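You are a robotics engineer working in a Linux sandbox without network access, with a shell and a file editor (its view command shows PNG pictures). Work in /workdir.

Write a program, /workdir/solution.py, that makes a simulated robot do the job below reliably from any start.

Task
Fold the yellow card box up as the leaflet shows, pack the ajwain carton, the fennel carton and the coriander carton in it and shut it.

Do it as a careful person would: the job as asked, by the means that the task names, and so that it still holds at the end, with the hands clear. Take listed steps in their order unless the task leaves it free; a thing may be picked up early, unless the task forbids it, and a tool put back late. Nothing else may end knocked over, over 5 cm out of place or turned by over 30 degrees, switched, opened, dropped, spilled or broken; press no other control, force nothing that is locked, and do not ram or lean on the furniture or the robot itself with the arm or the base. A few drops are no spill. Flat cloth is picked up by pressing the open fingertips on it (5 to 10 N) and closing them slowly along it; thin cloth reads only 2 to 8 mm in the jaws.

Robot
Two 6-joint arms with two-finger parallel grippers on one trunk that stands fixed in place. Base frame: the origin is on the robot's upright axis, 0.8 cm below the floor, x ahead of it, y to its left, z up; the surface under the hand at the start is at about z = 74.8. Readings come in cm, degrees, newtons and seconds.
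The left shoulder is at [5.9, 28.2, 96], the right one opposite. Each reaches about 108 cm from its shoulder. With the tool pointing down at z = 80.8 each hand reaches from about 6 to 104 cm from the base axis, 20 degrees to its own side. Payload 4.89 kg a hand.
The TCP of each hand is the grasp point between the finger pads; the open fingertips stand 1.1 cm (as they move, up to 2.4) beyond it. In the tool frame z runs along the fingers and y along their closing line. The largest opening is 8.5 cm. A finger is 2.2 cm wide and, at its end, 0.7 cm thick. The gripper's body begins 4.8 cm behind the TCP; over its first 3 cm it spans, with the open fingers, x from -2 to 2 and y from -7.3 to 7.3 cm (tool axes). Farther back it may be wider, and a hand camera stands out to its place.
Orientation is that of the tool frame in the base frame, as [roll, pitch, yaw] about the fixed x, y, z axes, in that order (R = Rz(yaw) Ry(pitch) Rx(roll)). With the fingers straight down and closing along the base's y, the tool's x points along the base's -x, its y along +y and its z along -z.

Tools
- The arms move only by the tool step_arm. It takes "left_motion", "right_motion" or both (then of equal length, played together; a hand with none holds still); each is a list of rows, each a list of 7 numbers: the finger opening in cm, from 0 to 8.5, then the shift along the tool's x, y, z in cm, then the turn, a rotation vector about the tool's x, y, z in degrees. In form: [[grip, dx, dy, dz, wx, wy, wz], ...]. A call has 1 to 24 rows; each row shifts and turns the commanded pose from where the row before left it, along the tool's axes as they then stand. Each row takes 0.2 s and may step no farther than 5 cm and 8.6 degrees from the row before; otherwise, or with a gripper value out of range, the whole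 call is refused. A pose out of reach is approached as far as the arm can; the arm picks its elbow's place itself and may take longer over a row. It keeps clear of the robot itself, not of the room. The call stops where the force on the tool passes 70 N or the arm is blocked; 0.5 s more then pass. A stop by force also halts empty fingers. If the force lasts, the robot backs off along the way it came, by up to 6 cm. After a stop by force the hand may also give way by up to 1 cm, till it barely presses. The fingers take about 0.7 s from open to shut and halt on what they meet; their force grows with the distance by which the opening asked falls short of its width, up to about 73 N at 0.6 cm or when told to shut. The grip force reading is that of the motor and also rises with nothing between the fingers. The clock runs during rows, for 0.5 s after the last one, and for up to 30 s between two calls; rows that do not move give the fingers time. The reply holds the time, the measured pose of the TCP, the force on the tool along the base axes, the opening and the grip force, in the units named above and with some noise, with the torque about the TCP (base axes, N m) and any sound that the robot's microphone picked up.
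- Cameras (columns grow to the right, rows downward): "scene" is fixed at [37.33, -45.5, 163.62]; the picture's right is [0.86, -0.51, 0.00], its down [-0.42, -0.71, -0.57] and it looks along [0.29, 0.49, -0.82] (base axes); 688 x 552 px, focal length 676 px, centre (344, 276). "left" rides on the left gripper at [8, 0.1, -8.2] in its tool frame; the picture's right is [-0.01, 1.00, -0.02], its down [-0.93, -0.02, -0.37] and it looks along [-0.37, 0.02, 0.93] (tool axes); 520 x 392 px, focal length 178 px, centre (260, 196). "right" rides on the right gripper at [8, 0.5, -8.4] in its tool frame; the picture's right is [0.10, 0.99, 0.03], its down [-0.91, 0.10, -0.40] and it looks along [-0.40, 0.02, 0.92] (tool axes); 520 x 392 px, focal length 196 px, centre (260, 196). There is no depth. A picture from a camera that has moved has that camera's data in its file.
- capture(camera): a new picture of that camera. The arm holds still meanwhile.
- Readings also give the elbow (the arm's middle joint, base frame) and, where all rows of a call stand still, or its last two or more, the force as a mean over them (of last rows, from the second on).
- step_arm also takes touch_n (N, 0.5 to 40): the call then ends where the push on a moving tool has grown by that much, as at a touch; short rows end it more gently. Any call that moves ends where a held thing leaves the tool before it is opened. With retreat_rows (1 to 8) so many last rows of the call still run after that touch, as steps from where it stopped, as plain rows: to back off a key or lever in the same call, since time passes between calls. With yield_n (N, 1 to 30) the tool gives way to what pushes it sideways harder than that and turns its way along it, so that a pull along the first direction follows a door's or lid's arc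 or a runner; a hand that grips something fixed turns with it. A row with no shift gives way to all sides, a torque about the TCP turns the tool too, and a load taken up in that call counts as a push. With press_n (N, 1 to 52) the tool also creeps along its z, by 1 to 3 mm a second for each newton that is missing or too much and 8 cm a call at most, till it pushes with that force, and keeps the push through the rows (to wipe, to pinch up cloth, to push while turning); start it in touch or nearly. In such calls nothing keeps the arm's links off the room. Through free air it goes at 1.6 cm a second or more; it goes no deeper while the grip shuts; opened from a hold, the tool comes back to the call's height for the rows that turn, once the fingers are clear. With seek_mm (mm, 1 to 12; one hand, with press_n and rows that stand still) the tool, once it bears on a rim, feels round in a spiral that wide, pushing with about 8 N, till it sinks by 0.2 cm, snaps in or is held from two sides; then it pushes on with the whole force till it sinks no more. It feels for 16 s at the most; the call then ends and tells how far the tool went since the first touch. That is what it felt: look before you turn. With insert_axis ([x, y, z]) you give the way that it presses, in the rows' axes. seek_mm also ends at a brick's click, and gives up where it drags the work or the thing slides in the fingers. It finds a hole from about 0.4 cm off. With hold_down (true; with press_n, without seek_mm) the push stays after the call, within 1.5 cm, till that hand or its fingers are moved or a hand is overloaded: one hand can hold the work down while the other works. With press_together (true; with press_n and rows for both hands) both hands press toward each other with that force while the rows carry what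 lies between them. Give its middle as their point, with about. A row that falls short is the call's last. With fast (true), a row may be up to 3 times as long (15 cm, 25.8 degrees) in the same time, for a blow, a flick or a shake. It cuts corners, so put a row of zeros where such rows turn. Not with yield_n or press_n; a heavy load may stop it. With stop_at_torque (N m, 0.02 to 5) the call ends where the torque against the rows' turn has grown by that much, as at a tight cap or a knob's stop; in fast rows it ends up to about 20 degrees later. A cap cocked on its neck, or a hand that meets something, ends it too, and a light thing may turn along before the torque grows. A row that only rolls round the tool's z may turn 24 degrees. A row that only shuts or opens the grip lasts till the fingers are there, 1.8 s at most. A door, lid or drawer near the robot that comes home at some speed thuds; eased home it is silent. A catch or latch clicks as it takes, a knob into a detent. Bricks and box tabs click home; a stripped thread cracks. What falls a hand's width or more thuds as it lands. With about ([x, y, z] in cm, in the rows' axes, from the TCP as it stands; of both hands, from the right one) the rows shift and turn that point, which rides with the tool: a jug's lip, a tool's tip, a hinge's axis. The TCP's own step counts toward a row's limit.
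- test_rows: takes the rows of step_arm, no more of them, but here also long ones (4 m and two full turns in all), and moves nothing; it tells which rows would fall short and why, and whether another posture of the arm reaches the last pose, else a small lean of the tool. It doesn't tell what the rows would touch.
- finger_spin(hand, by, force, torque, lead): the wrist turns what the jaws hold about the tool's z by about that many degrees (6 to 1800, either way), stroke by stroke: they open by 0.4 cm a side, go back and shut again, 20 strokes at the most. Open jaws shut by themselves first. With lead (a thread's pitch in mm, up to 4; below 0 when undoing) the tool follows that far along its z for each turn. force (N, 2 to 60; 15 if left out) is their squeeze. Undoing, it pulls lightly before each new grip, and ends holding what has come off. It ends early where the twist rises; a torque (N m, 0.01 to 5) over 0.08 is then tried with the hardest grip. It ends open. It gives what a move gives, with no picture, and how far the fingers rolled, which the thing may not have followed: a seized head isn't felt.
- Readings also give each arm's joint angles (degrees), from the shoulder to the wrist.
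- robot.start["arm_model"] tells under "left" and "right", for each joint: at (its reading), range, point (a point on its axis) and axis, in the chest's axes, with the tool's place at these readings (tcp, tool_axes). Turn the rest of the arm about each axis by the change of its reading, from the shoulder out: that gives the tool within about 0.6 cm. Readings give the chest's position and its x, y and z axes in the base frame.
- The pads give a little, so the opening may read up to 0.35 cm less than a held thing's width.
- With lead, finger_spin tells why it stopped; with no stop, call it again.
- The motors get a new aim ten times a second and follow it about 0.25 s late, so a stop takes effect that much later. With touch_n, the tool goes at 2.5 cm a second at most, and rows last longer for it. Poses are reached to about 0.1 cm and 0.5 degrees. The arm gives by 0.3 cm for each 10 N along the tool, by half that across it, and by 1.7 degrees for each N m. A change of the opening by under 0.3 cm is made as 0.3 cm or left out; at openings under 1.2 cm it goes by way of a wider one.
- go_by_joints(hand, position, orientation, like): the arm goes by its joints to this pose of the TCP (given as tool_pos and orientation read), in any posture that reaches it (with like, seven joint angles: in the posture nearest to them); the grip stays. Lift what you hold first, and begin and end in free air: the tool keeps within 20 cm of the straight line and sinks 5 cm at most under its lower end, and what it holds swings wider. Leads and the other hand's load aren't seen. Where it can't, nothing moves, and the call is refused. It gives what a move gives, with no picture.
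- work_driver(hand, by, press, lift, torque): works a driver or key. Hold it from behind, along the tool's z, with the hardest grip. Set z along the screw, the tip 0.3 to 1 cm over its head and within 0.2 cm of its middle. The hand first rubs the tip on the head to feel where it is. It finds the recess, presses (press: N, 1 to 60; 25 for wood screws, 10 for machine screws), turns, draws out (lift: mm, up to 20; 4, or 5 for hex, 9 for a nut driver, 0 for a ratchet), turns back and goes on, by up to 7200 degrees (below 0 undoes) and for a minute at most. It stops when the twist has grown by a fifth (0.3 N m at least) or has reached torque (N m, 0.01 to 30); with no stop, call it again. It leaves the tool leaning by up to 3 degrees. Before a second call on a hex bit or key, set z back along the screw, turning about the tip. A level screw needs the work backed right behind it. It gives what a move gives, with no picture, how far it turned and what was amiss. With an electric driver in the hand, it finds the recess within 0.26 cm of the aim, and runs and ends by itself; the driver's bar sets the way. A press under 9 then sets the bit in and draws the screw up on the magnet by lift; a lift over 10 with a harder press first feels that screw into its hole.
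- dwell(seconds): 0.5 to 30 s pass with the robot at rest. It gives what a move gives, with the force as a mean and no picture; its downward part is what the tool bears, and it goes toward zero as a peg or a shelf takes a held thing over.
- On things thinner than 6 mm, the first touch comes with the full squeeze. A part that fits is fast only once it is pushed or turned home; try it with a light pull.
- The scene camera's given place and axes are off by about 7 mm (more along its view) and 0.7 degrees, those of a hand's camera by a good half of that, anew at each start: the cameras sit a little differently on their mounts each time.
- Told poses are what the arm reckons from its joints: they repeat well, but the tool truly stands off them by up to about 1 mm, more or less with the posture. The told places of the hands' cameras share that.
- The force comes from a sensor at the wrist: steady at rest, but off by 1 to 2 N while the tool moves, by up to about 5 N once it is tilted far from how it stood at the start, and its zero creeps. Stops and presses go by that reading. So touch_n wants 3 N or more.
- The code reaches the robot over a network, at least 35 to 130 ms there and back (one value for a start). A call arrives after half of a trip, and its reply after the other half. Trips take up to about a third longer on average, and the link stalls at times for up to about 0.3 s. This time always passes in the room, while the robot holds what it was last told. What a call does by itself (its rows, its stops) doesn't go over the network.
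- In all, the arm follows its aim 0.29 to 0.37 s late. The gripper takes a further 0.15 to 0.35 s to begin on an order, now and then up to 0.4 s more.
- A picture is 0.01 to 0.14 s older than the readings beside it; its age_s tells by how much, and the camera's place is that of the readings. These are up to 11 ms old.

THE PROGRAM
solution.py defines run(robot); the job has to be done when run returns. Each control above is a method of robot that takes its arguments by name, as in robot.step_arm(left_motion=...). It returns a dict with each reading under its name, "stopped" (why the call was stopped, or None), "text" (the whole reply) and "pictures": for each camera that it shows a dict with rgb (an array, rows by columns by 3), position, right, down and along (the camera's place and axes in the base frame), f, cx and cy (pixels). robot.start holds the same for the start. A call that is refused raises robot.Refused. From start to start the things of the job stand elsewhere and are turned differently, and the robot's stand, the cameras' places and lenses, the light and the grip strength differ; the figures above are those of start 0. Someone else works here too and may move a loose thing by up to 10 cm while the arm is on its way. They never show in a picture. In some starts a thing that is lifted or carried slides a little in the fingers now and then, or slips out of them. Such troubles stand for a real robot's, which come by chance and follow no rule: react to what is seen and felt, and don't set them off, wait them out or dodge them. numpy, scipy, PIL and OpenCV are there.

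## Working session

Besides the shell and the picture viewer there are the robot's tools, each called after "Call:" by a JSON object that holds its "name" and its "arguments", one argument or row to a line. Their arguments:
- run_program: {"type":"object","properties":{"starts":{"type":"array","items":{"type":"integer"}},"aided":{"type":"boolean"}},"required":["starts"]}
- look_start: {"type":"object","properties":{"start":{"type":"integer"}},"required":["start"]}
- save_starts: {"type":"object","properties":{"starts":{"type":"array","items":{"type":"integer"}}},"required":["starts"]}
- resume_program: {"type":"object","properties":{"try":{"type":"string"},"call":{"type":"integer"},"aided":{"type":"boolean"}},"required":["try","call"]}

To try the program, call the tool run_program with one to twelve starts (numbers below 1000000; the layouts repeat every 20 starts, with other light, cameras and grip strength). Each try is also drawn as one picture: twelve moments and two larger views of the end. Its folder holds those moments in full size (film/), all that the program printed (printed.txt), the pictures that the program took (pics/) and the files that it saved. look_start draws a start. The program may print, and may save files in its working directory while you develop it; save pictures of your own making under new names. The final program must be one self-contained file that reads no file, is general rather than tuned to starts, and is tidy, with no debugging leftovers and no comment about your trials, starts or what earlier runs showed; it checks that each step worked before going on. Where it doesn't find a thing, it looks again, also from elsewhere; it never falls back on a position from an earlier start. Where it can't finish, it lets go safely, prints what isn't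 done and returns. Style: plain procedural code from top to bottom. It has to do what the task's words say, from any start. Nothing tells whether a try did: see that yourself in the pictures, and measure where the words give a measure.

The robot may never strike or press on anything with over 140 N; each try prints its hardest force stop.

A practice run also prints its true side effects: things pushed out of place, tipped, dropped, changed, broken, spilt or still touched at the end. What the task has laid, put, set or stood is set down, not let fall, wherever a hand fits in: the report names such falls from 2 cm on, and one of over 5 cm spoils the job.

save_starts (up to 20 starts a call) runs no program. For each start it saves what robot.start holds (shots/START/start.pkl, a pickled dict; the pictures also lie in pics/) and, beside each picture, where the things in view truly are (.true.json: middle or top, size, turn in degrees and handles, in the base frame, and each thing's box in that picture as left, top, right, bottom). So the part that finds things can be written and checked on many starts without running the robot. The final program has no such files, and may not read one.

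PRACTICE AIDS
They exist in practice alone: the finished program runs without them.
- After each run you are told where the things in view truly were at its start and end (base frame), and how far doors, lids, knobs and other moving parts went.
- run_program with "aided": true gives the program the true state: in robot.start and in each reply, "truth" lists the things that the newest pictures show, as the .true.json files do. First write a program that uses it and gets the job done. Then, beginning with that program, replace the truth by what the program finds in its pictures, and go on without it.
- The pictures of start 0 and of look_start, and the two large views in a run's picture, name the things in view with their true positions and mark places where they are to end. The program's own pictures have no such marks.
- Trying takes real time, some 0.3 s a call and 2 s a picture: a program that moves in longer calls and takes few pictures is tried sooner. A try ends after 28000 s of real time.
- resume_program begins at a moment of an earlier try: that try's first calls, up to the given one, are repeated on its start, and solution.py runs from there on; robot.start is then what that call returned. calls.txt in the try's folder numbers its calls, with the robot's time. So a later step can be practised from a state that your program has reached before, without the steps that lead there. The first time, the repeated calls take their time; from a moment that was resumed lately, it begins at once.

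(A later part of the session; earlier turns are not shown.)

```bash
cd /workdir && cat dev/m.py dev/dbg.py
```

```text
import re

import numpy as np
import cv2
from scipy.spatial.transform import Rotation

HANDS = ("left", "right")
DOWN = np.diag([-1.0, 1.0, -1.0])
UP = np.array([0.0, 0.0, 1.0])
S = {}


def vec(*v):
    return np.array(v, float)


def sind(a):
    return np.sin(np.radians(a))


def cosd(a):
    return np.cos(np.radians(a))


def rot(degrees):
    return Rotation.from_rotvec(np.radians(degrees)).as_matrix()


def turn_between(a, b):
    return np.degrees(Rotation.from_matrix(a.T @ b).as_rotvec())


def aim(spin, lean_x=0.0, lean_y=0.0):
    """Tool axes: fingers down, spun about the upright, the wrist leaning toward +x and +y."""
    return rot(vec(-lean_y, lean_x, 0)) @ rot(UP * spin) @ DOWN


def aim_of(axes):
    swing = np.cross(UP, -axes[:, 2])
    size = np.linalg.norm(swing)
    swing = swing / max(size, 1e-9) * np.degrees(np.arctan2(size, -axes[2, 2]))
    twist = rot(swing).T @ axes @ DOWN
    return vec(np.degrees(np.arctan2(twist[1, 0], twist[0, 0])), swing[1], -swing[0])


def tip_length(grip):
    return np.interp(grip, [0, 1, 2, 3, 4, 5, 6, 7, 8.5], [2.37, 2.4, 2.38, 2.32, 2.22, 2.06, 1.86, 1.6, 1.07])


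def measured(hand):
    r = S["reply"]
    return vec(*r[hand + "_tool_pos"]), Rotation.from_euler("xyz", r[hand + "_orientation"], degrees=True).as_matrix()


def force(hand):
    r = S["reply"]
    return vec(*r.get(hand + "_mean force", r[hand + "_ft_force"]))


def begin(robot):
    S.update(robot=robot, reply=robot.start)
    S["pose"] = {h: (*measured(h), float(np.clip(robot.start[h + "_opening"], 0, 8.5))) for h in HANDS}


def steps(start, waypoints, stride):
    out = []
    for end in waypoints:
        a, b = aim_of(start[1]), aim_of(end[1])
        n = int(max(1, np.ceil(np.linalg.norm(end[0] - start[0]) / stride - 1e-6), np.ceil(np.linalg.norm(b - a) / 8.4 - 1e-6)))
        while True:
            axes = [aim(*(a + (b - a) * k / n)) for k in range(n + 1)]
            if max(np.linalg.norm(turn_between(p, q)) for p, q in zip(axes, axes[1:])) < 8.55:
                break
            n += 1
        out += [(start[0] + (end[0] - start[0]) * k / n, axes[k], end[2]) for k in range(1, n + 1)]
        start = end
    return out


def clearance(pose):
    """How far the gripper's knuckles, camera and wrist stay above the table."""
    p, axes, _ = pose
    bulk = vec([0, 5.8, -7.5, 1.5], [0, -5.8, -7.5, 1.5], [8.3, 0, -9.3, 2.8], [-5, 0, -9, 1.8], [0, 0, -24, 6])
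    return (p[2] + bulk[:, :3] @ axes[2] - bulk[:, 3]).min() - S["origin"][2]


def move(paths, stride=4.8, **options):
    """Takes the hands through their waypoints (TCP, axes, opening); returns why it stopped, if it did."""
    for _ in range(60):
        tracks = {h: steps(S["pose"][h], w, stride) for h, w in paths.items() if w}
        if not tracks:
            return None
        for track in tracks.values():
            if min(map(clearance, track)) < 0.5:
                raise RuntimeError("a hand would come too near the table")
        n = min(24, max(map(len, tracks.values())))
        rows = {}
        for h, track in tracks.items():
            track += [track[-1]] * (n - len(track))
            rows[h + "_motion"] = [[float(v) for v in (b[2], *(a[1].T @ (b[0] - a[0])), *turn_between(a[1], b[1]))]
                                   for a, b in zip([S["pose"][h]] + track, track[:n])]
        S["reply"] = S["robot"].step_arm(**rows, **options)
        sounds()  # DEV
        short = re.search(r"out of reach.*?row (\d+).*", S["reply"]["text"])
        stop = S["reply"]["stopped"]
        if short:
            n = int(short.group(1))
            log("SHORT", short.group(0))  # DEV
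        for h, track in tracks.items():
            S["pose"][h] = track[n - 1]
        if stop:
            row = re.search(r"row (\d+)", stop)
            n = int(row.group(1)) - 1 if row else n - 1
            for h, track in tracks.items():
                S["pose"][h] = (*measured(h), track[n][2])
            if "changed by as much" not in stop:
                log("STOP", stop[:70])  # DEV
            if "held thing left" not in stop:
                return stop
        if short:
            return short.group(0)
        paths = {h: track[n:] for h, track in tracks.items()}
    return "kept stopping"


def resync(hand):
    S["pose"][hand] = (*measured(hand), S["pose"][hand][2])


def world(p):
    return S["origin"] + S["axes"] @ vec(*p)


def local(p):
    return S["axes"].T @ (p - S["origin"])


def tip_pose(p, way, grip, finger=0):
    """The pose that puts the fingertips' middle (or the inner edge of finger +1 or -1) at p of the box frame."""
    axes = S["axes"] @ aim(*way)
    return world(p) - axes @ vec(0, finger * grip / 2, tip_length(grip)), axes, grip


def tip_now(hand, finger=0):
    p, axes = measured(hand)
    grip = max(0.0, S["reply"][hand + "_opening"])
    return local(p + axes @ vec(0, finger * grip / 2, tip_length(grip)))


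def shifted(hand, by, grip=None):
    p, axes, g = S["pose"][hand]
    return p + S["axes"] @ vec(*by), axes, g if grip is None else grip


def hold_down(hand, newtons=22):
    p, axes, grip = S["pose"][hand]
    S["reply"] = S["robot"].step_arm(**{hand + "_motion": [[float(grip), 0, 0, 0, 0, 0, 0]] * 2}, press_n=newtons,
                                     hold_down=True, insert_axis=[float(v) for v in axes.T @ -UP])
    resync(hand)


def lift(hand, by=9.0):
    move({hand: [shifted(hand, UP * by)]})
    resync(hand)

np.set_printoptions(suppress=True,linewidth=200,precision=2)
def log(*a):
    with open('log.txt','a') as f: print(*a,file=f)
def truth(r=None):
    r=r or S['reply']; t=r.get('truth',[])
    if isinstance(t,dict): t=t['things']
    return {x['name'].replace('yellow card box','').strip() or 'box':x for x in t}
def ang(r=None):
    T=truth(r); b=T.get('box')
    s=' '.join(f"{''.join(w[0] for w in k.split())}={v['now']:.0f}" for k,v in sorted(T.items()) if 'now' in v and abs(v['now'])>0.9)
    if b and 'origin' in S: s+=f" | {local(vec(*b['centre'])).round(1)} {b['yaw']:.0f}"+(f" TILT{b['tilt']}" if b['tilt'] else '')
    return s
def setbox(cap=True):
    T=truth(S['robot'].capture(camera='scene') if cap else None); b=T['box']
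    M={'left side':(-9.15,0),'right side':(9.15,0),'front wall':(0,-8.65),'back wall':(0,8.65)}
    P=np.array([complex(*M[k]) for k in M if k in T]+[0]); Q=np.array([complex(*T[k]['pivot'][:2]) for k in M if k in T]+[complex(*b['centre'][:2])])
    a=np.angle(((Q-Q.mean())*np.conj(P-P.mean())).sum()); c=Q.mean()-P.mean()*np.exp(1j*a)
    S['origin']=vec(c.real,c.imag,S['origin'][2] if 'origin' in S else (b['foot_top_z'][0]+b['centre'][2]-.15)/2); S['axes']=rot(UP*np.degrees(a))
def rep(tag,h='right',finger=0):
    log(f"{S['reply']['time']:.1f}",tag,h[0],tip_now(h,finger),f"g{S['reply'][h+'_opening']:.1f}",(S['axes'].T@force(h)).round(1),ang())
def shot(*cams):
    import json
    for c in cams:
        r=S['robot'].capture(camera=c); S['n']=S.get('n',0)+1
        import pickle
        pickle.dump({'pic':r['pictures'][c],'truth':truth(r),'reply':{k:v for k,v in S['reply'].items() if k not in('pictures','truth')},'cam':c},open(f"shot{S['n']:02d}_{c}.pkl",'wb'))

def sounds():
    s=[l for l in S['reply']['text'].split('\n') if not l.startswith(('left_','right_','chest','time','stop','left joints','right joints'))]
    if s: log('TEXT',s)
def go(*a,**k):
    s=move(*a,**k)
    if s and 'changed by as much' not in s: shot('scene','left','right'); raise SystemError(s)
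def now(k): return truth()[k]['now']
```

```bash
cd /workdir && cat dev/f.py dev/g.py; for e in e24; do echo "#### $e"; cat dev/$e.py; done; cat mk lg
```

```text
def edge_lift(hand, hinge, out, length, spin, angles, bite):
    grip, tilt = 7.5, 3.2
    way = (spin, tilt * out[0], tilt * out[1])
    finger = np.sign(aim(*way)[:, 1] @ out)
    pose = lambda r, z: tip_pose(hinge + out * r + UP * z, way, grip, finger)
    move({hand: [pose(length + 0.6, 8), pose(length + 0.6, 2), pose(length + 0.6, 0.5)]})
    move({hand: [pose(length + 0.6, -0.8)]}, 0.2, touch_n=3); rep('table',hand,finger)
    z = tip_now(hand, finger)[2] - 0.15
    move({hand: [pose(length, z-0.05), pose(length - bite, z-0.08)]}, 0.3); rep('edge',hand,finger)
    r = (tip_now(hand, finger) - hinge) @ out - bite
    for part in ([[a] for a in angles] if length>20 else [angles]):
        move({hand: [pose(r * cosd(a), z + r * sind(a)) for a in part]}); rep('lift',hand,finger)

def fold_panel(hand, hinge, out, length, spin, top, aside=(0,0), wait=3):
    hinge, out = vec(*hinge, 0.15), vec(*out, 0)
    edge_lift(hand, hinge, out, length, spin, (0, 4, 10, 18, 27, 36, 45, 54, 62), .75)
    way_out = [shifted(hand, out*.8+UP), shifted(hand, out*2.3+UP)]
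    hinge += vec(*aside, 0) + 0.15 * out
    grip, tilt = 4.0, 12
    way = (spin, tilt * out[0], tilt * out[1])
    finger = np.sign(aim(*way)[:, 1] @ out)
    pose = lambda r, z: tip_pose(hinge + out * r + UP * z, way, grip, finger)
    way_out += [pose(length+1.2, 3.6), pose(length+1.2, 2.8), pose(length+.9, 1.8), pose(length+.7, 0.6), pose(length+.2, 0.6)]
    arc = []
    for a in [*np.arange(28, top - 5, 10), top]:
        by_edge = vec(length * cosd(a) - 0.3, length * sind(a) - 1.2)
        by_face = (length - 1.1) * vec(cosd(a), sind(a)) + 0.15 * vec(sind(a), -cosd(a))
        arc.append(pose(*(by_edge if a < 85 else by_face)))
    move({hand: way_out + arc[:3]}); rep('45',hand,finger)
    move({hand: arc[3:]}); rep('top',hand,finger)
    S['reply']=S['robot'].dwell(seconds=wait)
    back = [pose((length - 0.9) * cosd(a), (length - 0.9) * sind(a) + 0.15) for a in (top - 20, top - 40, top - 60)]
    move({hand: back + [pose(1.8, length), pose(1.8, 8)]}); rep('free',hand,finger)

def fold_ear(hand, sx, sy, spin, top, lean=8):
    hinge = vec(sx*9.15, sy*8.32, 0.15)
    def pose(a, h, grip):
        way = (spin + sx*sy*a, sx*lean, 0)
        p = hinge + rot(vec(0, sx*lean, 0)) @ vec(-sx*4.0*sind(a), sy*4.0*cosd(a), h)
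        return tip_pose(p, way, grip)
    move({hand:[pose(0,8,4.5),pose(0,5,4.5),pose(0,2.2,4.5),pose(0,2.2,0.6)]}); rep('grip',hand)
    for a0,a1 in ((8,48),(56,96),(104,top)):
        move({hand:[pose(a,2.2,0.6) for a in np.linspace(a0,a1,6)]}); rep(a1,hand)
    move({hand:[pose(a,2.2,0.6) for a in np.linspace(top-8,80,8)]+[pose(80,2.2,3),pose(80,8,3)]}); rep('free',hand)

def take_hold(hand,p,way,grip=5,n=22):
    move({hand:[tip_pose((*p,9),way,grip),tip_pose((*p,2.5),way,grip),tip_pose((*p,1.2),way,grip)]})
    hold_down(hand,n); rep('hold',hand)
dr=lambda a:vec(0,cosd(a),sind(a))
def pitched(p,pitch): return vec(0,-8.8,0)+rot(vec(pitch,0,0))@(vec(*p)-vec(0,-8.8,0))
def lidpt(bw,l,u,gap=0): return vec(0,8.65,.15)+4.8*dr(bw)+u*dr(bw+l)+gap*dr(bw+l-90)
def wall(p,g,h=1.8): return tip_pose(pitched((0,-8.3,h),p),(0,0,-p),g)
def lid_grip(bw,p,g,u=16.3): return world(pitched(lidpt(bw,0,u),p)),S['axes']@aim(0,0,90-bw-p),g
def ears(y,z,p,lean=0): return tip_pose(pitched((0,y,z),p),(90,0,-p-lean),8.5)
def by_axes(p,back,camera,g):
    z=-back/np.linalg.norm(back); x=camera-z*(camera@z); x/=np.linalg.norm(x)
    axes=S['axes']@np.column_stack([x,np.cross(z,x),z])
    return world(p)-axes[:,2]*1.2,axes,g
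def wing(sx,bw,l,w,g,out=0):
    u=dr(bw+l); v=vec(sx,0,0)*cosd(w)+dr(bw+l+90)*sind(w); b=28
    back=u*cosd(b)+v*sind(b)
    return by_axes(lidpt(bw,l,12.8)+vec(sx*8.7,0,0)+2.5*v+out*back,back,-sx*v,g)
def flap(bw,l,f,g,out=0,b=58):
    v=dr(bw+l+f); back=vec(-cosd(b),0,0)+v*sind(b)
    return by_axes(lidpt(bw,l,16.33)+2.7*v+out*back,back,vec(-1,0,0),g)
def push(bw,l,gap=0,u=8):
    a=bw+l; lean=np.interp(a,[30,60,90,130,180],[66,65,50,30,20])
    P,ax,g=tip_pose(lidpt(bw,l,u,gap+.15),(-90,0,lean),5)
    return P+ax[:,0]*(1.1 if a+lean<180 else -1.1),ax,g
def tilt_frame(p):
    S['flat']=(S['origin'],S['axes']); S['origin']=world(pitched((0,0,0),p)); S['axes']=S['axes']@rot(vec(p,0,0))
def flat_frame(): S['origin'],S['axes']=S['flat']
def yaw_frame(a):
    c=world((0,-8.3,0)); S['axes']=S['axes']@rot(UP*a); S['origin']=c-S['axes']@vec(0,-8.3,0)
def corners(first, second, down, corner=1):
    first, second = vec(*first), vec(*second)
    grip = float(np.linalg.norm(second - first))
    y = (second - first) / grip
    x = np.cross(y, down); x /= np.linalg.norm(x)
    axes = S["axes"] @ np.column_stack([x, y, np.cross(x, y)])
    return world((first + second) / 2) - axes @ vec(1.1*corner, 0, tip_length(grip)), axes, min(grip,8.5)
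def shut(bw,l,x=10.7,v=0.1,gap=0,u=8):
    a=bw+l; lean=np.interp(a,[30,60,90,130,180],[66,65,50,30,20])
    if a+lean>=180: u-=2.2
    return corners(lidpt(bw,l,u,gap+.15)+[3.5,0,0],lidpt(bw,l,u,gap-v)+[x,0,0],vec(0,-sind(lean),-cosd(lean)),-1 if a+lean<180 else 1)
def funnel(z,lean=36):
    P,ax,g=tip_pose((-8.3,2.8,z+.5),(0,-lean,0),0)
    return P+1.1*ax[:,0],ax,g
def tuck(y,z,lean=45):
    P,ax,g=tip_pose((-4,y,z),(90,0,-lean),0)
    return P+1.1*ax[:,0],ax,g
#### e24
def run(robot):
    begin(robot); setbox()
    bw=37
    go({'right':[funnel(12),funnel(5.1)],'left':[shut(bw,0,gap=2,u=14)]}); hold_down('right',25); shot('right','scene'); rep('hold')
    go({'left':[shut(bw+5,0,u=14),shut(55,0,u=12),shut(63,0,u=10),shut(72,2),shut(80,5),shut(90,8),shut(90,15),shut(90,22)]}); shot('scene','right'); rep('22','left',-1)
    go({'left':[shut(90,24,10.5,1.1),shut(90,26,10.2,2.2),shut(90,28,9.5,2.2),shut(90,30,8.8,2.2)]}); shot('left','scene','right'); rep('30','left',-1)
    for l in (38,42,46,52,58):
        go({'left':[shut(90,l,8.8,2.2)]}); rep(l,'left',-1); log(force('right'))
        if np.linalg.norm(force('left'))>15: shot('left','scene','right'); return
    go({'left':[shut(90,60,10,1.5),shut(90,64),shut(90,70)]}); rep(70,'left',-1)
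    resync('right')
    go({'right':[shifted('right',(-2,0,2)),shifted('right',(-3,-12,4)),tuck(-12,9),tuck(-10.5,8)]}); shot('scene','right'); rep('front')
    go({'right':[tuck(-7.3,7.8)],'left':[shut(90,72)]}); shot('right'); rep('tuck')
    go({'right':[tuck(-7.35,7.2)],'left':[shut(90,78)]}); shot('right'); rep('in','left',-1)
    if np.linalg.norm(force('left'))>15: shot('left','scene','right'); return
    go({'right':[tuck(-14,10)]})
    for l in (84,89,92):
        go({'left':[shut(90,l)]}); rep(l,'left',-1)
    S['reply']=robot.dwell(seconds=10); rep('held','left',-1)
    lift('left',10); shot('left','right','scene'); rep('free','left')
    S['reply']=robot.dwell(seconds=10); rep('later','left')
#!/bin/bash
cd /workdir; cat dev/m.py dev/dbg.py dev/f.py dev/g.py dev/$1.py > solution.py; python3 -m py_compile solution.py
#!/bin/bash
date; d=$(ls -d /workdir/runs/* | tail -1); echo $d; grep -v "STOP.*changed by as much" $d/log.txt | cut -c1-220
```

```bash
cd /workdir && for e in e5 e6 e7 e11 e13 e21 e23; do echo "#### $e"; cat dev/$e.py; done; cat dev/q.py
```

```text
#### e5
def run(robot):
    begin(robot); setbox()
    move({'left':[tip_pose((-8,16,14),(-90,0,0),4)],'right':[tip_pose((0,-5,12),(90,0,-32),5)]})
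    take_hold('right',(0,-1.5),(90,0,-32),5,42)
    shot('right')
    setbox(False)
    fold_panel('left',(-9.15,0),(-1,0),4.8,-90,150,(0,5.5))
    setbox(False)
    move({'left':[tip_pose((0,9,9),(-90,0,0),4)]})
    shot('right')
    fold_panel('left',(9.15,0),(1,0),4.8,-90,150,(0,5.5))
    setbox(False)
    move({'left':[tip_pose((0,12,8),(-90,0,0),0)]})
    shot('right','left','scene')
    fold_ear('left',1,1,(-90,0,10),150)
    fold_ear('left',-1,1,(-90,0,10),150,1.2)
    shot('right','left','scene')
#### e6
def run(robot):
    begin(robot); setbox(); S['pose']['left']=(*S['pose']['left'][:2],4.0)
    hand='left'
    for sx,holds in ((1,(3,6,12)),(-1,(0,0,10))):
        hinge=vec(sx*9.15,5.5,.15); out=vec(sx,0,0); way=(-90,12*sx,0); finger = np.sign(aim(*way)[:, 1] @ out)
        pose = lambda a,r=3.7: tip_pose(hinge + out * (r*cosd(a)+.15*sind(a)) + UP * (r*sind(a)-.15*cosd(a)), way, 4, finger)
        move({hand:[pose(70,9),pose(55,5),pose(55)]})
        for t in holds:
            move({hand:[pose(a) for a in (75,95,115,130,141)]})
            if t: S['reply']=robot.dwell(seconds=t)
            rep(f'top{t}',hand,finger)
            move({hand:[pose(a) for a in (120,100,80,60)]}); rep('free',hand,finger)
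        move({hand:[pose(70,9)]})
    setbox(False)
    fold_ear('left',-1,1,-90+180,140)
    fold_ear('left',1,1,-90,140)
    shot('right','left','scene')
#### e7
def run(robot):
    begin(robot); setbox()
    lift('right'); resync('left')
    move({'right':[tip_pose((6,-12,10),(90,0,0),4.5)],'left':[tip_pose((0,4,10),(-90,0,32),5)]})
    take_hold('left',(0,2),(-90,0,32),5,30)
    setbox(False)
    fold_ear('right',1,-1,90,142)
    fold_ear('right',-1,-1,-90,142)
    move({'right':[tip_pose((0,-15,9),(0,0,0),7.5)]})
    shot('right','left','scene'); setbox(False)
    hand='right'; grip=7.5; tilt=3.2; length=10.1
    hinge, out = vec(0,-8.65, 0.15), vec(0,-1, 0)
    way = (0, tilt * out[0], tilt * out[1])
    finger = np.sign(aim(*way)[:, 1] @ out)
    pose = lambda r, z: tip_pose(hinge + out * r + UP * z, way, grip, finger)
    move({hand: [pose(length + 0.6, 8), pose(length + 0.6, 2), pose(length + 0.6, 0.5)]})
    move({hand: [pose(length + 0.6, -0.8)]}, 0.2, touch_n=3); rep('table',hand,finger)
    z = tip_now(hand, finger)[2] - 0.15
    move({hand: [pose(length, z-0.05), pose(length - 0.35, z-0.08)]}, 0.3); rep('edge',hand,finger)
    length = (tip_now(hand, finger) - hinge) @ out
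    for a in (2,5,9,13,17,21,25,30,35,40,46,52):
        r=length-np.interp(a,[0,10,25,50],[.35,.4,.55,.6])
        move({hand: [pose(r * cosd(a), z + r * sind(a))]}); rep(a,hand,finger)
    shot('right','left','scene')
    move({hand: [pose(8,9),pose(11,7)]}); rep('off',hand,finger)
#### e11
def sounds():
    s=[l for l in S['reply']['text'].split('\n') if not l.startswith(('left','right','chest','time'))]
    if s: log(s)
def corners(outer, inner, down):
    outer, inner = vec(*outer), vec(*inner)
    grip = float(np.linalg.norm(inner - outer))
    y = (inner - outer) / grip
    x = np.cross(y, down); x /= np.linalg.norm(x)
    axes = S["axes"] @ np.column_stack([x, y, np.cross(x, y)])
    return world((outer + inner) / 2) - axes @ vec(1.1, 0, tip_length(grip)), axes, min(grip,8.5)
def run(robot):
    begin(robot); setbox()
    hand='right'
    dr=lambda a:vec(-cosd(a),sind(a))
    def chain(fw,wt,iw,d): return vec(-8.65,.15)+4.8*dr(fw)+.7*dr(fw+wt)+d*dr(fw+wt+iw)
    po=lambda y,z,t=-12,g=5.5: tip_pose((0,y,z),(0,0,t),g,-1)
    up=[po(-8.65-10.1*cosd(a)+.3,10.1*sind(a)-1.05) for a in range(15,95,8)]
    arc=lambda c: po(-8.4+4.1*sind(c)-.15*cosd(c),4.95+4.1*cosd(c)+.15*sind(c))
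    move({hand:[po(-20,7),po(-20,3),po(-19.6,0.95),po(-19,0.95)]+up+[arc(c) for c in (20,40,60,65)]}); rep('up',hand,-1)
    move({hand:[arc(c) for c in (45,25,0)]+[po(-11,8.7),po(-14,7.5),po(-16.5,7),po(-17,11)]}); rep('free',hand)
    face=lambda fw,wt,iw,d=3.0: vec(-3.7,*(chain(fw,wt,iw,d)+.15*dr(fw+wt+iw-90)))
    down=vec(0,sind(20),-cosd(20))
    def both(c,x,dy=1.2,z=4.0,t=20): return corners((x,c[1]+dy,z),c,vec(0,sind(t),-cosd(t)))
    c=face(40,18,0)
    resync('left'); lift('left')
    way=(-90,0,32)
    move({hand:[both(c+[0,-2,4],-10.8,z=8,t=35),both(c+[0,-1,0],-10.8,t=35)],'left':[tip_pose((9.7,2.5,9),way,5),tip_pose((9.7,2.5,2.2),way,5)]}); rep('pre','left')
    move({'left':[tip_pose((9.15,2.5,2.2),way,3),tip_pose((9.15,2.5,2.2),way,0)]}); rep('gripped','left')
    hold_down('left',10); rep('held','left')
    shot('right','left')
    for fw,wt,iw,x in((50,20,0,-10.8),(65,22,2,-10.8),(80,25,5,-10.8),(81,25,5,-10),(82,26,5,-9.25),(88,30,9,-9.25),(89,37,13,-9.25),(88,50,13,-9.25),(87,62,13,-9.25),(87,74,13,-9.25),(87,84,13,-9.25)):
        c=face(fw,wt,iw); move({hand:[both(c,x,t=np.interp(fw,[45,80],[35,20]))]}); rep(f'{fw} {wt}',hand,1)
    shot('right','left')
    R=np.linalg.norm(c-vec(-9.25,c[1]+1.2,4.0))
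    def swing(psi,el,tilt,R=R): return corners(c+R*vec(-cosd(psi)*cosd(el),-sind(psi)*cosd(el),sind(el)),c,vec(-sind(psi)*sind(tilt),cosd(psi)*sind(tilt),-cosd(tilt)))
    move({hand:[swing(-12,0,20),swing(-12,9,20)]}); rep('raised',hand,1)
    move({hand:[swing(p,9,np.interp(p,[-12,90],[20,8])) for p in np.linspace(-5,90,13)]}); rep('spun',hand,1)
    lower=lambda fw,h=1.75: vec(-3.7,*(vec(-8.65,.15)+h*dr(fw)+.15*dr(fw-90)))
    move({hand:[swing(90,e,np.interp(e,[-32,9],[0,8])) for e in (1,-7,-15,-23,-31)]}); rep('lowered',hand,1)
    shot('right','left')
    for th in (100,107,115,125,135,145,155,165,172,180):
        wt=min(th-13,95-(th>160)*5); fw=88+2*(th>140)
        move({hand:[corners(lower(fw),face(fw,wt,th-wt),-UP)]}); rep(f"{th} {S['reply']['right_finger_force']}",hand,1); sounds()
        if th in(145,): shot('left')
        if np.linalg.norm(force(hand))>45: break
    else:
      for g in(.6,):
        move({hand:[shifted(hand,(0,0,0),g)]}); rep(f"{S['reply']['right_finger_force']}",hand,1); sounds()
    move({hand:[shifted(hand,(0,0,0),4),shifted(hand,(0,0,7),4)]}); rep('off')
    shot('left','right','scene')
#### e13
def sounds():
    s=[l for l in S['reply']['text'].split('\n') if not l.startswith(('left','right','chest','time'))]
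    if s: log(s)
def corners(outer, inner, down):
    outer, inner = vec(*outer), vec(*inner)
    grip = float(np.linalg.norm(inner - outer))
    y = (inner - outer) / grip
    x = np.cross(y, down); x /= np.linalg.norm(x)
    axes = S["axes"] @ np.column_stack([x, y, np.cross(x, y)])
    return world((outer + inner) / 2) - axes @ vec(1.1, 0, tip_length(grip)), axes, min(grip,8.5)
def run(robot):
    begin(robot); setbox()
    hand='right'
    dr=lambda a:vec(-cosd(a),sind(a))
    def chain(fw,wt,iw,d): return vec(-8.65,.15)+4.8*dr(fw)+.7*dr(fw+wt)+d*dr(fw+wt+iw)
    face=lambda fw,wt,iw,d=3.0: vec(-3.8,*(chain(fw,wt,iw,d)+.15*dr(fw+wt+iw-90)))
    def both(c,x,t,dy=1.2,z=4.0): return corners((x,c[1]+dy,z),c,vec(0,sind(t),-cosd(t)))
    for part in (((50,20,0,-10.8),(65,22,2,-10.8),(80,25,5,-10.8)),((81,25,5,-10),(82,26,5,-9.25)),((88,30,9,-9.25),(89,37,13,-9.25),(88,50,13,-9.25),(87,62,13,-9.25),(87,74,10,-9.25),(87,87,8,-9.25))):
        move({hand:[both(face(fw,wt,iw),x,np.interp(fw+wt+iw,[65,110,182],[35,20,-5]),z=min(4.0,face(fw,wt,iw)[2]-1.5)) for fw,wt,iw,x in part]}); rep(f'{part[-1]}',hand,1)
    c=face(87,87,8); log(c)
    def swing(psi,el,tilt,R): return corners(c+R*vec(-cosd(psi)*cosd(el),-sind(psi)*cosd(el),sind(el)),c,vec(-sind(psi)*sind(tilt),cosd(psi)*sind(tilt),-cosd(tilt)))
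    move({hand:[swing(p,-15,np.interp(p,[-12,90],[-5,-3]),np.interp(p,[-12,20,45,90],[5.8,7.7,7.7,5.6])) for p in np.linspace(-5,45,7)]}); rep('half',hand,1)
    move({hand:[swing(p,np.interp(p,[45,90],[-15,-25]),np.interp(p,[-12,90],[-5,-3]),np.interp(p,[-12,20,45,90],[5.8,7.7,7.7,5.6])) for p in np.linspace(51,90,7)]}); rep('spun',hand,1)
    def pinch(fw,wt,iw,d,lean):
        u=face(fw,wt,iw,d); dy=u[1]+8.85
        return corners(u-vec(0,dy,dy*np.tan(np.radians(lean))),u,-UP)
    for iw,d,lean in ((8,3,25),(16,3,25),(28,3.1,22),(38,3.3,17),(46,3.5,11),(52,3.7,5),(57,3.8,0)):
        move({hand:[pinch(90,96,iw,d,lean)]}); rep(f"{iw} {S['reply']['right_finger_force']}",hand,1)
    z=tip_now(hand)[2]
    for g in (2.35,2.0,1.65,1.3,.95,.6):
        move({hand:[corners((-3.8,-8.85+max(0,1-g)/2,z),(-3.8,-8.85+max(0,1-g)/2+g,z),-UP)]}); rep(f"{g} {S['reply']['right_finger_force']}",hand,1); sounds()
    shot('left','right')
    move({hand:[shifted(hand,(0,0,0),4),shifted(hand,(0,0,7),4)]}); rep('off')
    shot('left','right','scene')
#### e21
def run(robot):
    begin(robot); setbox()
    S['pose']['left']=(*S['pose']['left'][:2],0.)
    way=(0,0,0)
    go({'right':[tip_pose((0,-8.3,9),way,0),tip_pose((0,-8,6),way,0),tip_pose((0,-8,5),way,0),tip_pose((0,-8,3.9),way,0)]}); rep('press')
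    go({'right':[wall(0,0,7),wall(0,4,7),wall(0,4),wall(0,.5)]}); rep('wall')
    resync('left')
    go({'left':[shifted('left',(0,0,0),4),shifted('left',(0,2,8),4),tip_pose((0,30,22),(-20,0,40),7),lid_grip(0,22,7,24)]})
    go({'right':[wall(p,.5) for p in (5,11,17,22)]}); shot('left','scene'); rep('pitched')
    go({'left':[lid_grip(0,22,7),lid_grip(0,22,0)]}); rep('lid','left')
    go({'right':[wall(22,4),wall(22,4,8),ears(12,8,22),ears(12,1,22)]}); shot('right'); rep('behind')
    go({'right':[ears(7.6,1,22,8)]}); rep('swept')
    go({'right':[ears(7.6,.7,p,8) for p in (17,11,5,0)],'left':[lid_grip(22-p,p,0) for p in (17,11,5,0)]}); rep('down')
    hold_down('right',15); rep('held')
    for part in ((28,35,42),(49,56),(62,)):
        go({'left':[lid_grip(b,0,0) for b in part]}); rep(part[-1],'left')
    S['reply']=robot.dwell(seconds=2)
    go({'left':[lid_grip(b,0,0) for b in (54,46,38,30)]}); rep('eased','left')
    resync('right'); way=(90,0,-25)
    go({'right':[shifted('right',(0,0,7)),tip_pose((0,0,8),way,5)]}); shot('right'); rep('out')
    go({'right':[tip_pose((0,0,1.3),way,5)]}); hold_down('right',25); rep('hold')
    go({'left':[lid_grip(b,0,0) for b in (38,46,54,62,70,78,85,91)]}); shot('scene','right'); rep(91,'left')
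    S['reply']=robot.dwell(seconds=5)
    go({'left':[lid_grip(b,0,0) for b in (83,75,67,59,52)]+[lid_grip(52,0,7),lid_grip(52,0,7,24)]}); shot('left','scene'); rep('free','left')
    for sx in (-1,1):
        setbox(False); bw,l=now('back wall'),now('lid')
        go({'left':[wing(sx,bw,l,0,6,9),wing(sx,bw,l,0,6),wing(sx,bw,l,0,.6)]}); shot('left'); rep('grip','left')
        for a0,a1 in ((8,48),(56,96),(104,146)):
            go({'left':[wing(sx,bw,l,w,.6) for w in np.linspace(a0,a1,7)]}); shot('left'); rep(a1,'left')
        S['reply']=robot.dwell(seconds=8)
        go({'left':[wing(sx,bw,l,w,.6) for w in np.linspace(138,82,9)]+[wing(sx,bw,l,82,3),wing(sx,bw,l,82,3,9)]}); shot('scene'); rep('free','left')
#### e23
def twist(sx,bw,wait):
    l=0
    go({'left':[wing(sx,bw,l,0,6,6),wing(sx,bw,l,0,6),wing(sx,bw,l,0,0)]}); shot('left'); rep('grip','left')
    for a0,a1 in ((8,96),(104,139)):
        go({'left':[wing(sx,bw,l,w,0) for w in np.linspace(a0,a1,int((a1-a0)/8+2))]}); shot('right'); rep(a1,'left')
    S['reply']=S['robot'].dwell(seconds=wait)
    go({'left':[wing(sx,bw,l,w,0) for w in np.linspace(133,82,9)]+[wing(sx,bw,l,82,3),wing(sx,bw,l,82,3,9)]}); shot('scene'); rep('free','left')
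def run(robot):
    begin(robot); setbox()
    bw=38
    twist(-1,bw,8)
    resync('right'); go({'right':[shifted('right',(0,0,8)),wall(0,4,8),wall(0,4),wall(0,.5)],'left':[shifted('left',(10,0,5))]})
    path=[]
    for k in range(4): yaw_frame(5.5); path.append(wall(0,.5))
    go({'right':path}); hold_down('right',12); shot('left'); rep('yawed'); setbox(False)
    twist(1,bw,16)
    b=100
    go({'left':[flap(bw+8,0,0,6,7,b),flap(bw,0,0,6,7,b)]}); shot('left'); setbox(False)
    go({'left':[flap(bw,0,0,6,0,b),flap(bw,0,0,0,0,b)]}); rep('grip','left')
    resync('right'); go({'right':[wall(0,4),wall(0,4,9),tip_pose((0,-22,14),(90,0,-35),5)]})
    for a0,a1 in ((8,48),(56,96),(102,134)):
        go({'left':[flap(bw,0,f,0,0,b) for f in np.linspace(a0,a1,7)]}); shot('left'); rep(a1,'left')
    S['reply']=robot.dwell(seconds=8); shot('scene')
    go({'left':[flap(bw,0,f,0,0,b) for f in np.linspace(127,80,8)]+[flap(bw,0,80,4,0,b),flap(bw,0,80,4,7,b)]}); shot('left'); rep('free','left'); setbox(False)
    way=(90,0,-40)
    go({'left':[tip_pose((0,32,25),(-45,0,20),5),tip_pose((0,34,18),(-90,0,55),5),push(bw,0,2.5,21),push(bw,0,2,14)],'right':[tip_pose((0,-7.7,11),way,5)]}); rep('under','left')
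    go({'right':[tip_pose((0,-7.7,6.3),way,5)]}); hold_down('right',20); shot('right'); rep('hold')
    go({'left':[push(bw+5,0,0,14),push(55,0,0,12),push(63,0,0,10),push(72,2),push(80,5),push(90,8)]}); shot('right'); rep('90','left')
    go({'left':[push(90,15),push(90,25)]}); shot('scene','right'); rep('25','left')
    for l in (32,38,42,46,50,55,60,65):
        go({'left':[push(90,l)]}); rep(l,'left')
        if np.linalg.norm(force('left'))>18: break
    shot('left','scene','right')
import sys; sys.path.insert(0,'/workdir/dev')
exec(open('/workdir/dev/m.py').read())
import kin
np.set_printoptions(suppress=True,linewidth=200,precision=1)
def frame(x=68,y=11,yaw=-12,z=74.8): S['origin']=vec(x,y,z); S['axes']=rot(UP*yaw)
def sol(h,pose):
    q=None
    a=aim_of(pose[1])
    for k in np.linspace(.2,1,5): q,e=kin.ik(h,pose[0],aim(*(a*k)),q)
    return q,e
def chk(tag,l=None,r=None):
    out=[tag]; sp={}
    for h,p in (('left',l),('right',r)):
        if p is None: continue
        q,e=sol(h,p); s=kin.spheres(h,q,p[2]); sp[h]=s
        out+=[h[0],np.delete(q,2).round(),f"e{e:.1f} low{(s[12:,2]-s[12:,3]).min()-S['origin'][2]:.1f} xmax{(s[:,0]+s[:,3]).max():.0f}"]
    if len(sp)==2: out.append(f"gap {kin.gap(sp['left'],sp['right'])[0]:.1f}")
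    print(*out)
frame()
```

```bash
cd /workdir && ./lg; ls runs/033*; cat sh.py crop.py
```

```text
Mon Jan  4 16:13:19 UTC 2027
/workdir/runs/033_start0
371.5 hold r [-9.17  2.75  5.01] g0.0 [-2.4  0.5 15.8] bw=37 fw=89 lbe=86 llw=80 ls=90 lf=79 rbe=86 rlw=80 rs=90 wt=88 | [-0.   0.   0.1] 10
374.0 22 l [ 3.45  6.77 11.84] g7.2 [ 1.4  2.5 -1.2] bw=90 iw=91 lbe=90 llw=80 ls=90 l=20 lf=79 rbe=90 rlw=80 rs=90 wt=88 | [0.1 0.  0.1] 10
376.7 30 l [ 3.61  5.79 11.47] g5.8 [ 3.7  1.4 -0.3] bw=90 iw=91 lbe=90 llw=80 ls=90 l=28 lf=79 rbe=90 rlw=92 rs=90 wt=88 | [0.1 0.  0.1] 10
377.8 38 l [ 3.65  4.89 10.99] g5.9 [2.9 3.3 2.8] bw=90 iw=91 lbe=90 llw=86 ls=90 l=35 lf=79 rbe=90 rlw=91 rs=90 wt=88 | [ 0.  -0.1  0.1] 9
[-3.8 -0.9 23.5]
378.7 42 l [ 3.64  4.49 10.69] g5.9 [3.6 3.  1.9] bw=90 iw=91 lbe=90 llw=90 ls=90 l=38 lf=79 rbe=90 rlw=91 rs=90 wt=88 | [ 0.  -0.1  0.1] 9
[-3.5 -1.1 23.2]
379.6 46 l [ 3.59  4.08 10.37] g5.9 [2.8 0.9 2.6] bw=90 iw=91 lbe=90 llw=95 ls=90 l=42 lf=79 rbe=90 rlw=91 rs=90 wt=88 | [ 0.  -0.1  0.1] 9
[-4.4 -1.  23.1]
380.5 52 l [3.58 3.46 9.64] g5.8 [ 2.2 -0.4  1.8] bw=90 iw=91 lbe=90 llw=98 ls=90 l=49 lf=79 rbe=90 rlw=91 rs=90 wt=88 | [ 0.  -0.1  0.1] 9
[-5.1  0.  23.7]
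381.4 58 l [3.51 2.98 9.01] g5.8 [2.  0.4 1.7] bw=90 iw=91 lbe=90 llw=99 ls=90 l=55 lf=79 rbe=90 rlw=91 rs=90 wt=88 | [ 0.  -0.1  0.1] 9
[-4.3  0.6 23.4]
383.1 70 l [3.38 2.36 7.77] g7.3 [1.  0.9 3.7] bw=90 iw=91 lbe=90 llw=103 ls=91 l=66 lf=79 rbe=90 rlw=88 rs=90 wt=88 | [ 0.  -0.1  0.1] 9
387.4 front r [ -3.88 -11.28   5.96] g0.0 [ 4.7  2.7 -0.4] bw=90 fw=89 iw=91 llw=88 ls=91 l=68 lf=79 rbe=90 rlw=88 rs=90 wt=88 | [ 0.1 -0.1  0.1] 9
388.5 tuck r [-3.9  -8.06  5.76] g0.0 [ 4.6  1.2 -0.9] bw=90 fw=89 iw=91 lbe=90 llw=88 ls=91 l=68 lf=88 rbe=90 rlw=88 rs=90 wt=88 | [ 0.1 -0.1  0.1] 9
389.5 in l [3.3  2.2  7.42] g7.3 [-1.9  5.1 12.8] bw=90 fw=90 iw=91 lbe=90 llw=88 ls=91 l=69 lf=85 rbe=90 rlw=88 rs=90 wt=88 | [ 0.1 -0.1  0.1] 9
391.6 84 l [3.44 1.95 6.27] g7.2 [ 0.6 -1.   2.8] bw=90 fw=89 iw=91 lbe=90 llw=88 ls=91 l=82 lf=64 rbe=90 rlw=88 rs=90 wt=88 | [ 0.  -0.1  0.1] 9
392.5 89 l [3.41 1.91 5.98] g7.3 [ 0.9 -1.3  8.1] bw=90 fw=89 iw=91 lbe=90 llw=88 ls=91 l=84 lf=53 rbe=90 rlw=88 rs=90 wt=88 | [ 0.  -0.1  0.1] 9
393.4 92 l [3.42 1.89 5.87] g7.3 [-0.1 -0.3 10.4] bw=90 fw=89 iw=91 lbe=90 llw=88 ls=91 l=85 lf=46 rbe=90 rlw=88 rs=90 wt=88 | [ 0.  -0.1  0.1] 9
403.9 held l [3.41 1.89 5.82] g7.3 [-0.  -0.4 10. ] bw=90 fw=89 iw=91 lbe=90 llw=88 ls=91 l=86 lf=42 rbe=90 rlw=88 rs=90 wt=88 | [ 0.1 -0.1  0.1] 9
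405.2 free l [ 7.09  1.9  15.19] g7.2 [ 1.1  0.  -0.5] bw=89 fw=89 iw=91 lbe=90 llw=88 ls=91 l=84 lf=59 rbe=90 rlw=88 rs=90 wt=88 | [ 0.  -0.1  0.1] 9
416.0 later l [ 7.1   1.9  15.18] g7.2 [ 1.2 -0.1 -0.6] bw=89 fw=89 llw=88 ls=91 l=84 lf=59 rlw=88 rs=90 wt=88 | [ 0.  -0.1  0.1] 9
calls.txt
film
film.png
log.txt
pics
printed.txt
shot01_right.pkl
shot02_scene.pkl
shot03_scene.pkl
shot04_right.pkl
shot05_left.pkl
shot06_scene.pkl
shot07_right.pkl
shot08_scene.pkl
shot09_right.pkl
shot10_right.pkl
shot11_right.pkl
shot12_left.pkl
shot13_right.pkl
shot14_scene.pkl
solution.py
import sys,glob,pickle,cv2,numpy as np
d=glob.glob(f'runs/{int(sys.argv[1]):03d}*')[0]
ims=[]
for n in sys.argv[2:]:
    f=glob.glob(f'{d}/shot{int(n):02d}_*.pkl')[0]
    im=pickle.load(open(f,'rb'))['pic']['rgb'][:,:,::-1]
    im=cv2.resize(im,(650,490),interpolation=cv2.INTER_CUBIC); cv2.putText(im,n,(5,20),0,.7,(0,0,255),2); ims.append(im)
k=min(3,len(ims)) if len(ims)!=4 else 2
while len(ims)%k: ims.append(ims[0]*0)
cv2.imwrite('v/a.png',np.vstack([np.hstack(ims[i:i+k]) for i in range(0,len(ims),k)]))
import sys,glob,pickle,cv2,numpy as np
d=glob.glob(f'runs/{int(sys.argv[1]):03d}*')[0]
ims=[]
for a in sys.argv[2:]:
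    n,x,y,r=map(int,a.split(','))
    im=pickle.load(open(glob.glob(f'{d}/shot{n:02d}_*.pkl')[0],'rb'))['pic']['rgb'][:,:,::-1]
    s=350/r; ims.append(cv2.warpAffine(im,np.array([[s,0,350-s*x],[0,s,350-s*y]]),(700,700),flags=cv2.INTER_CUBIC))
cv2.imwrite('v/a.png',np.hstack(ims))
```

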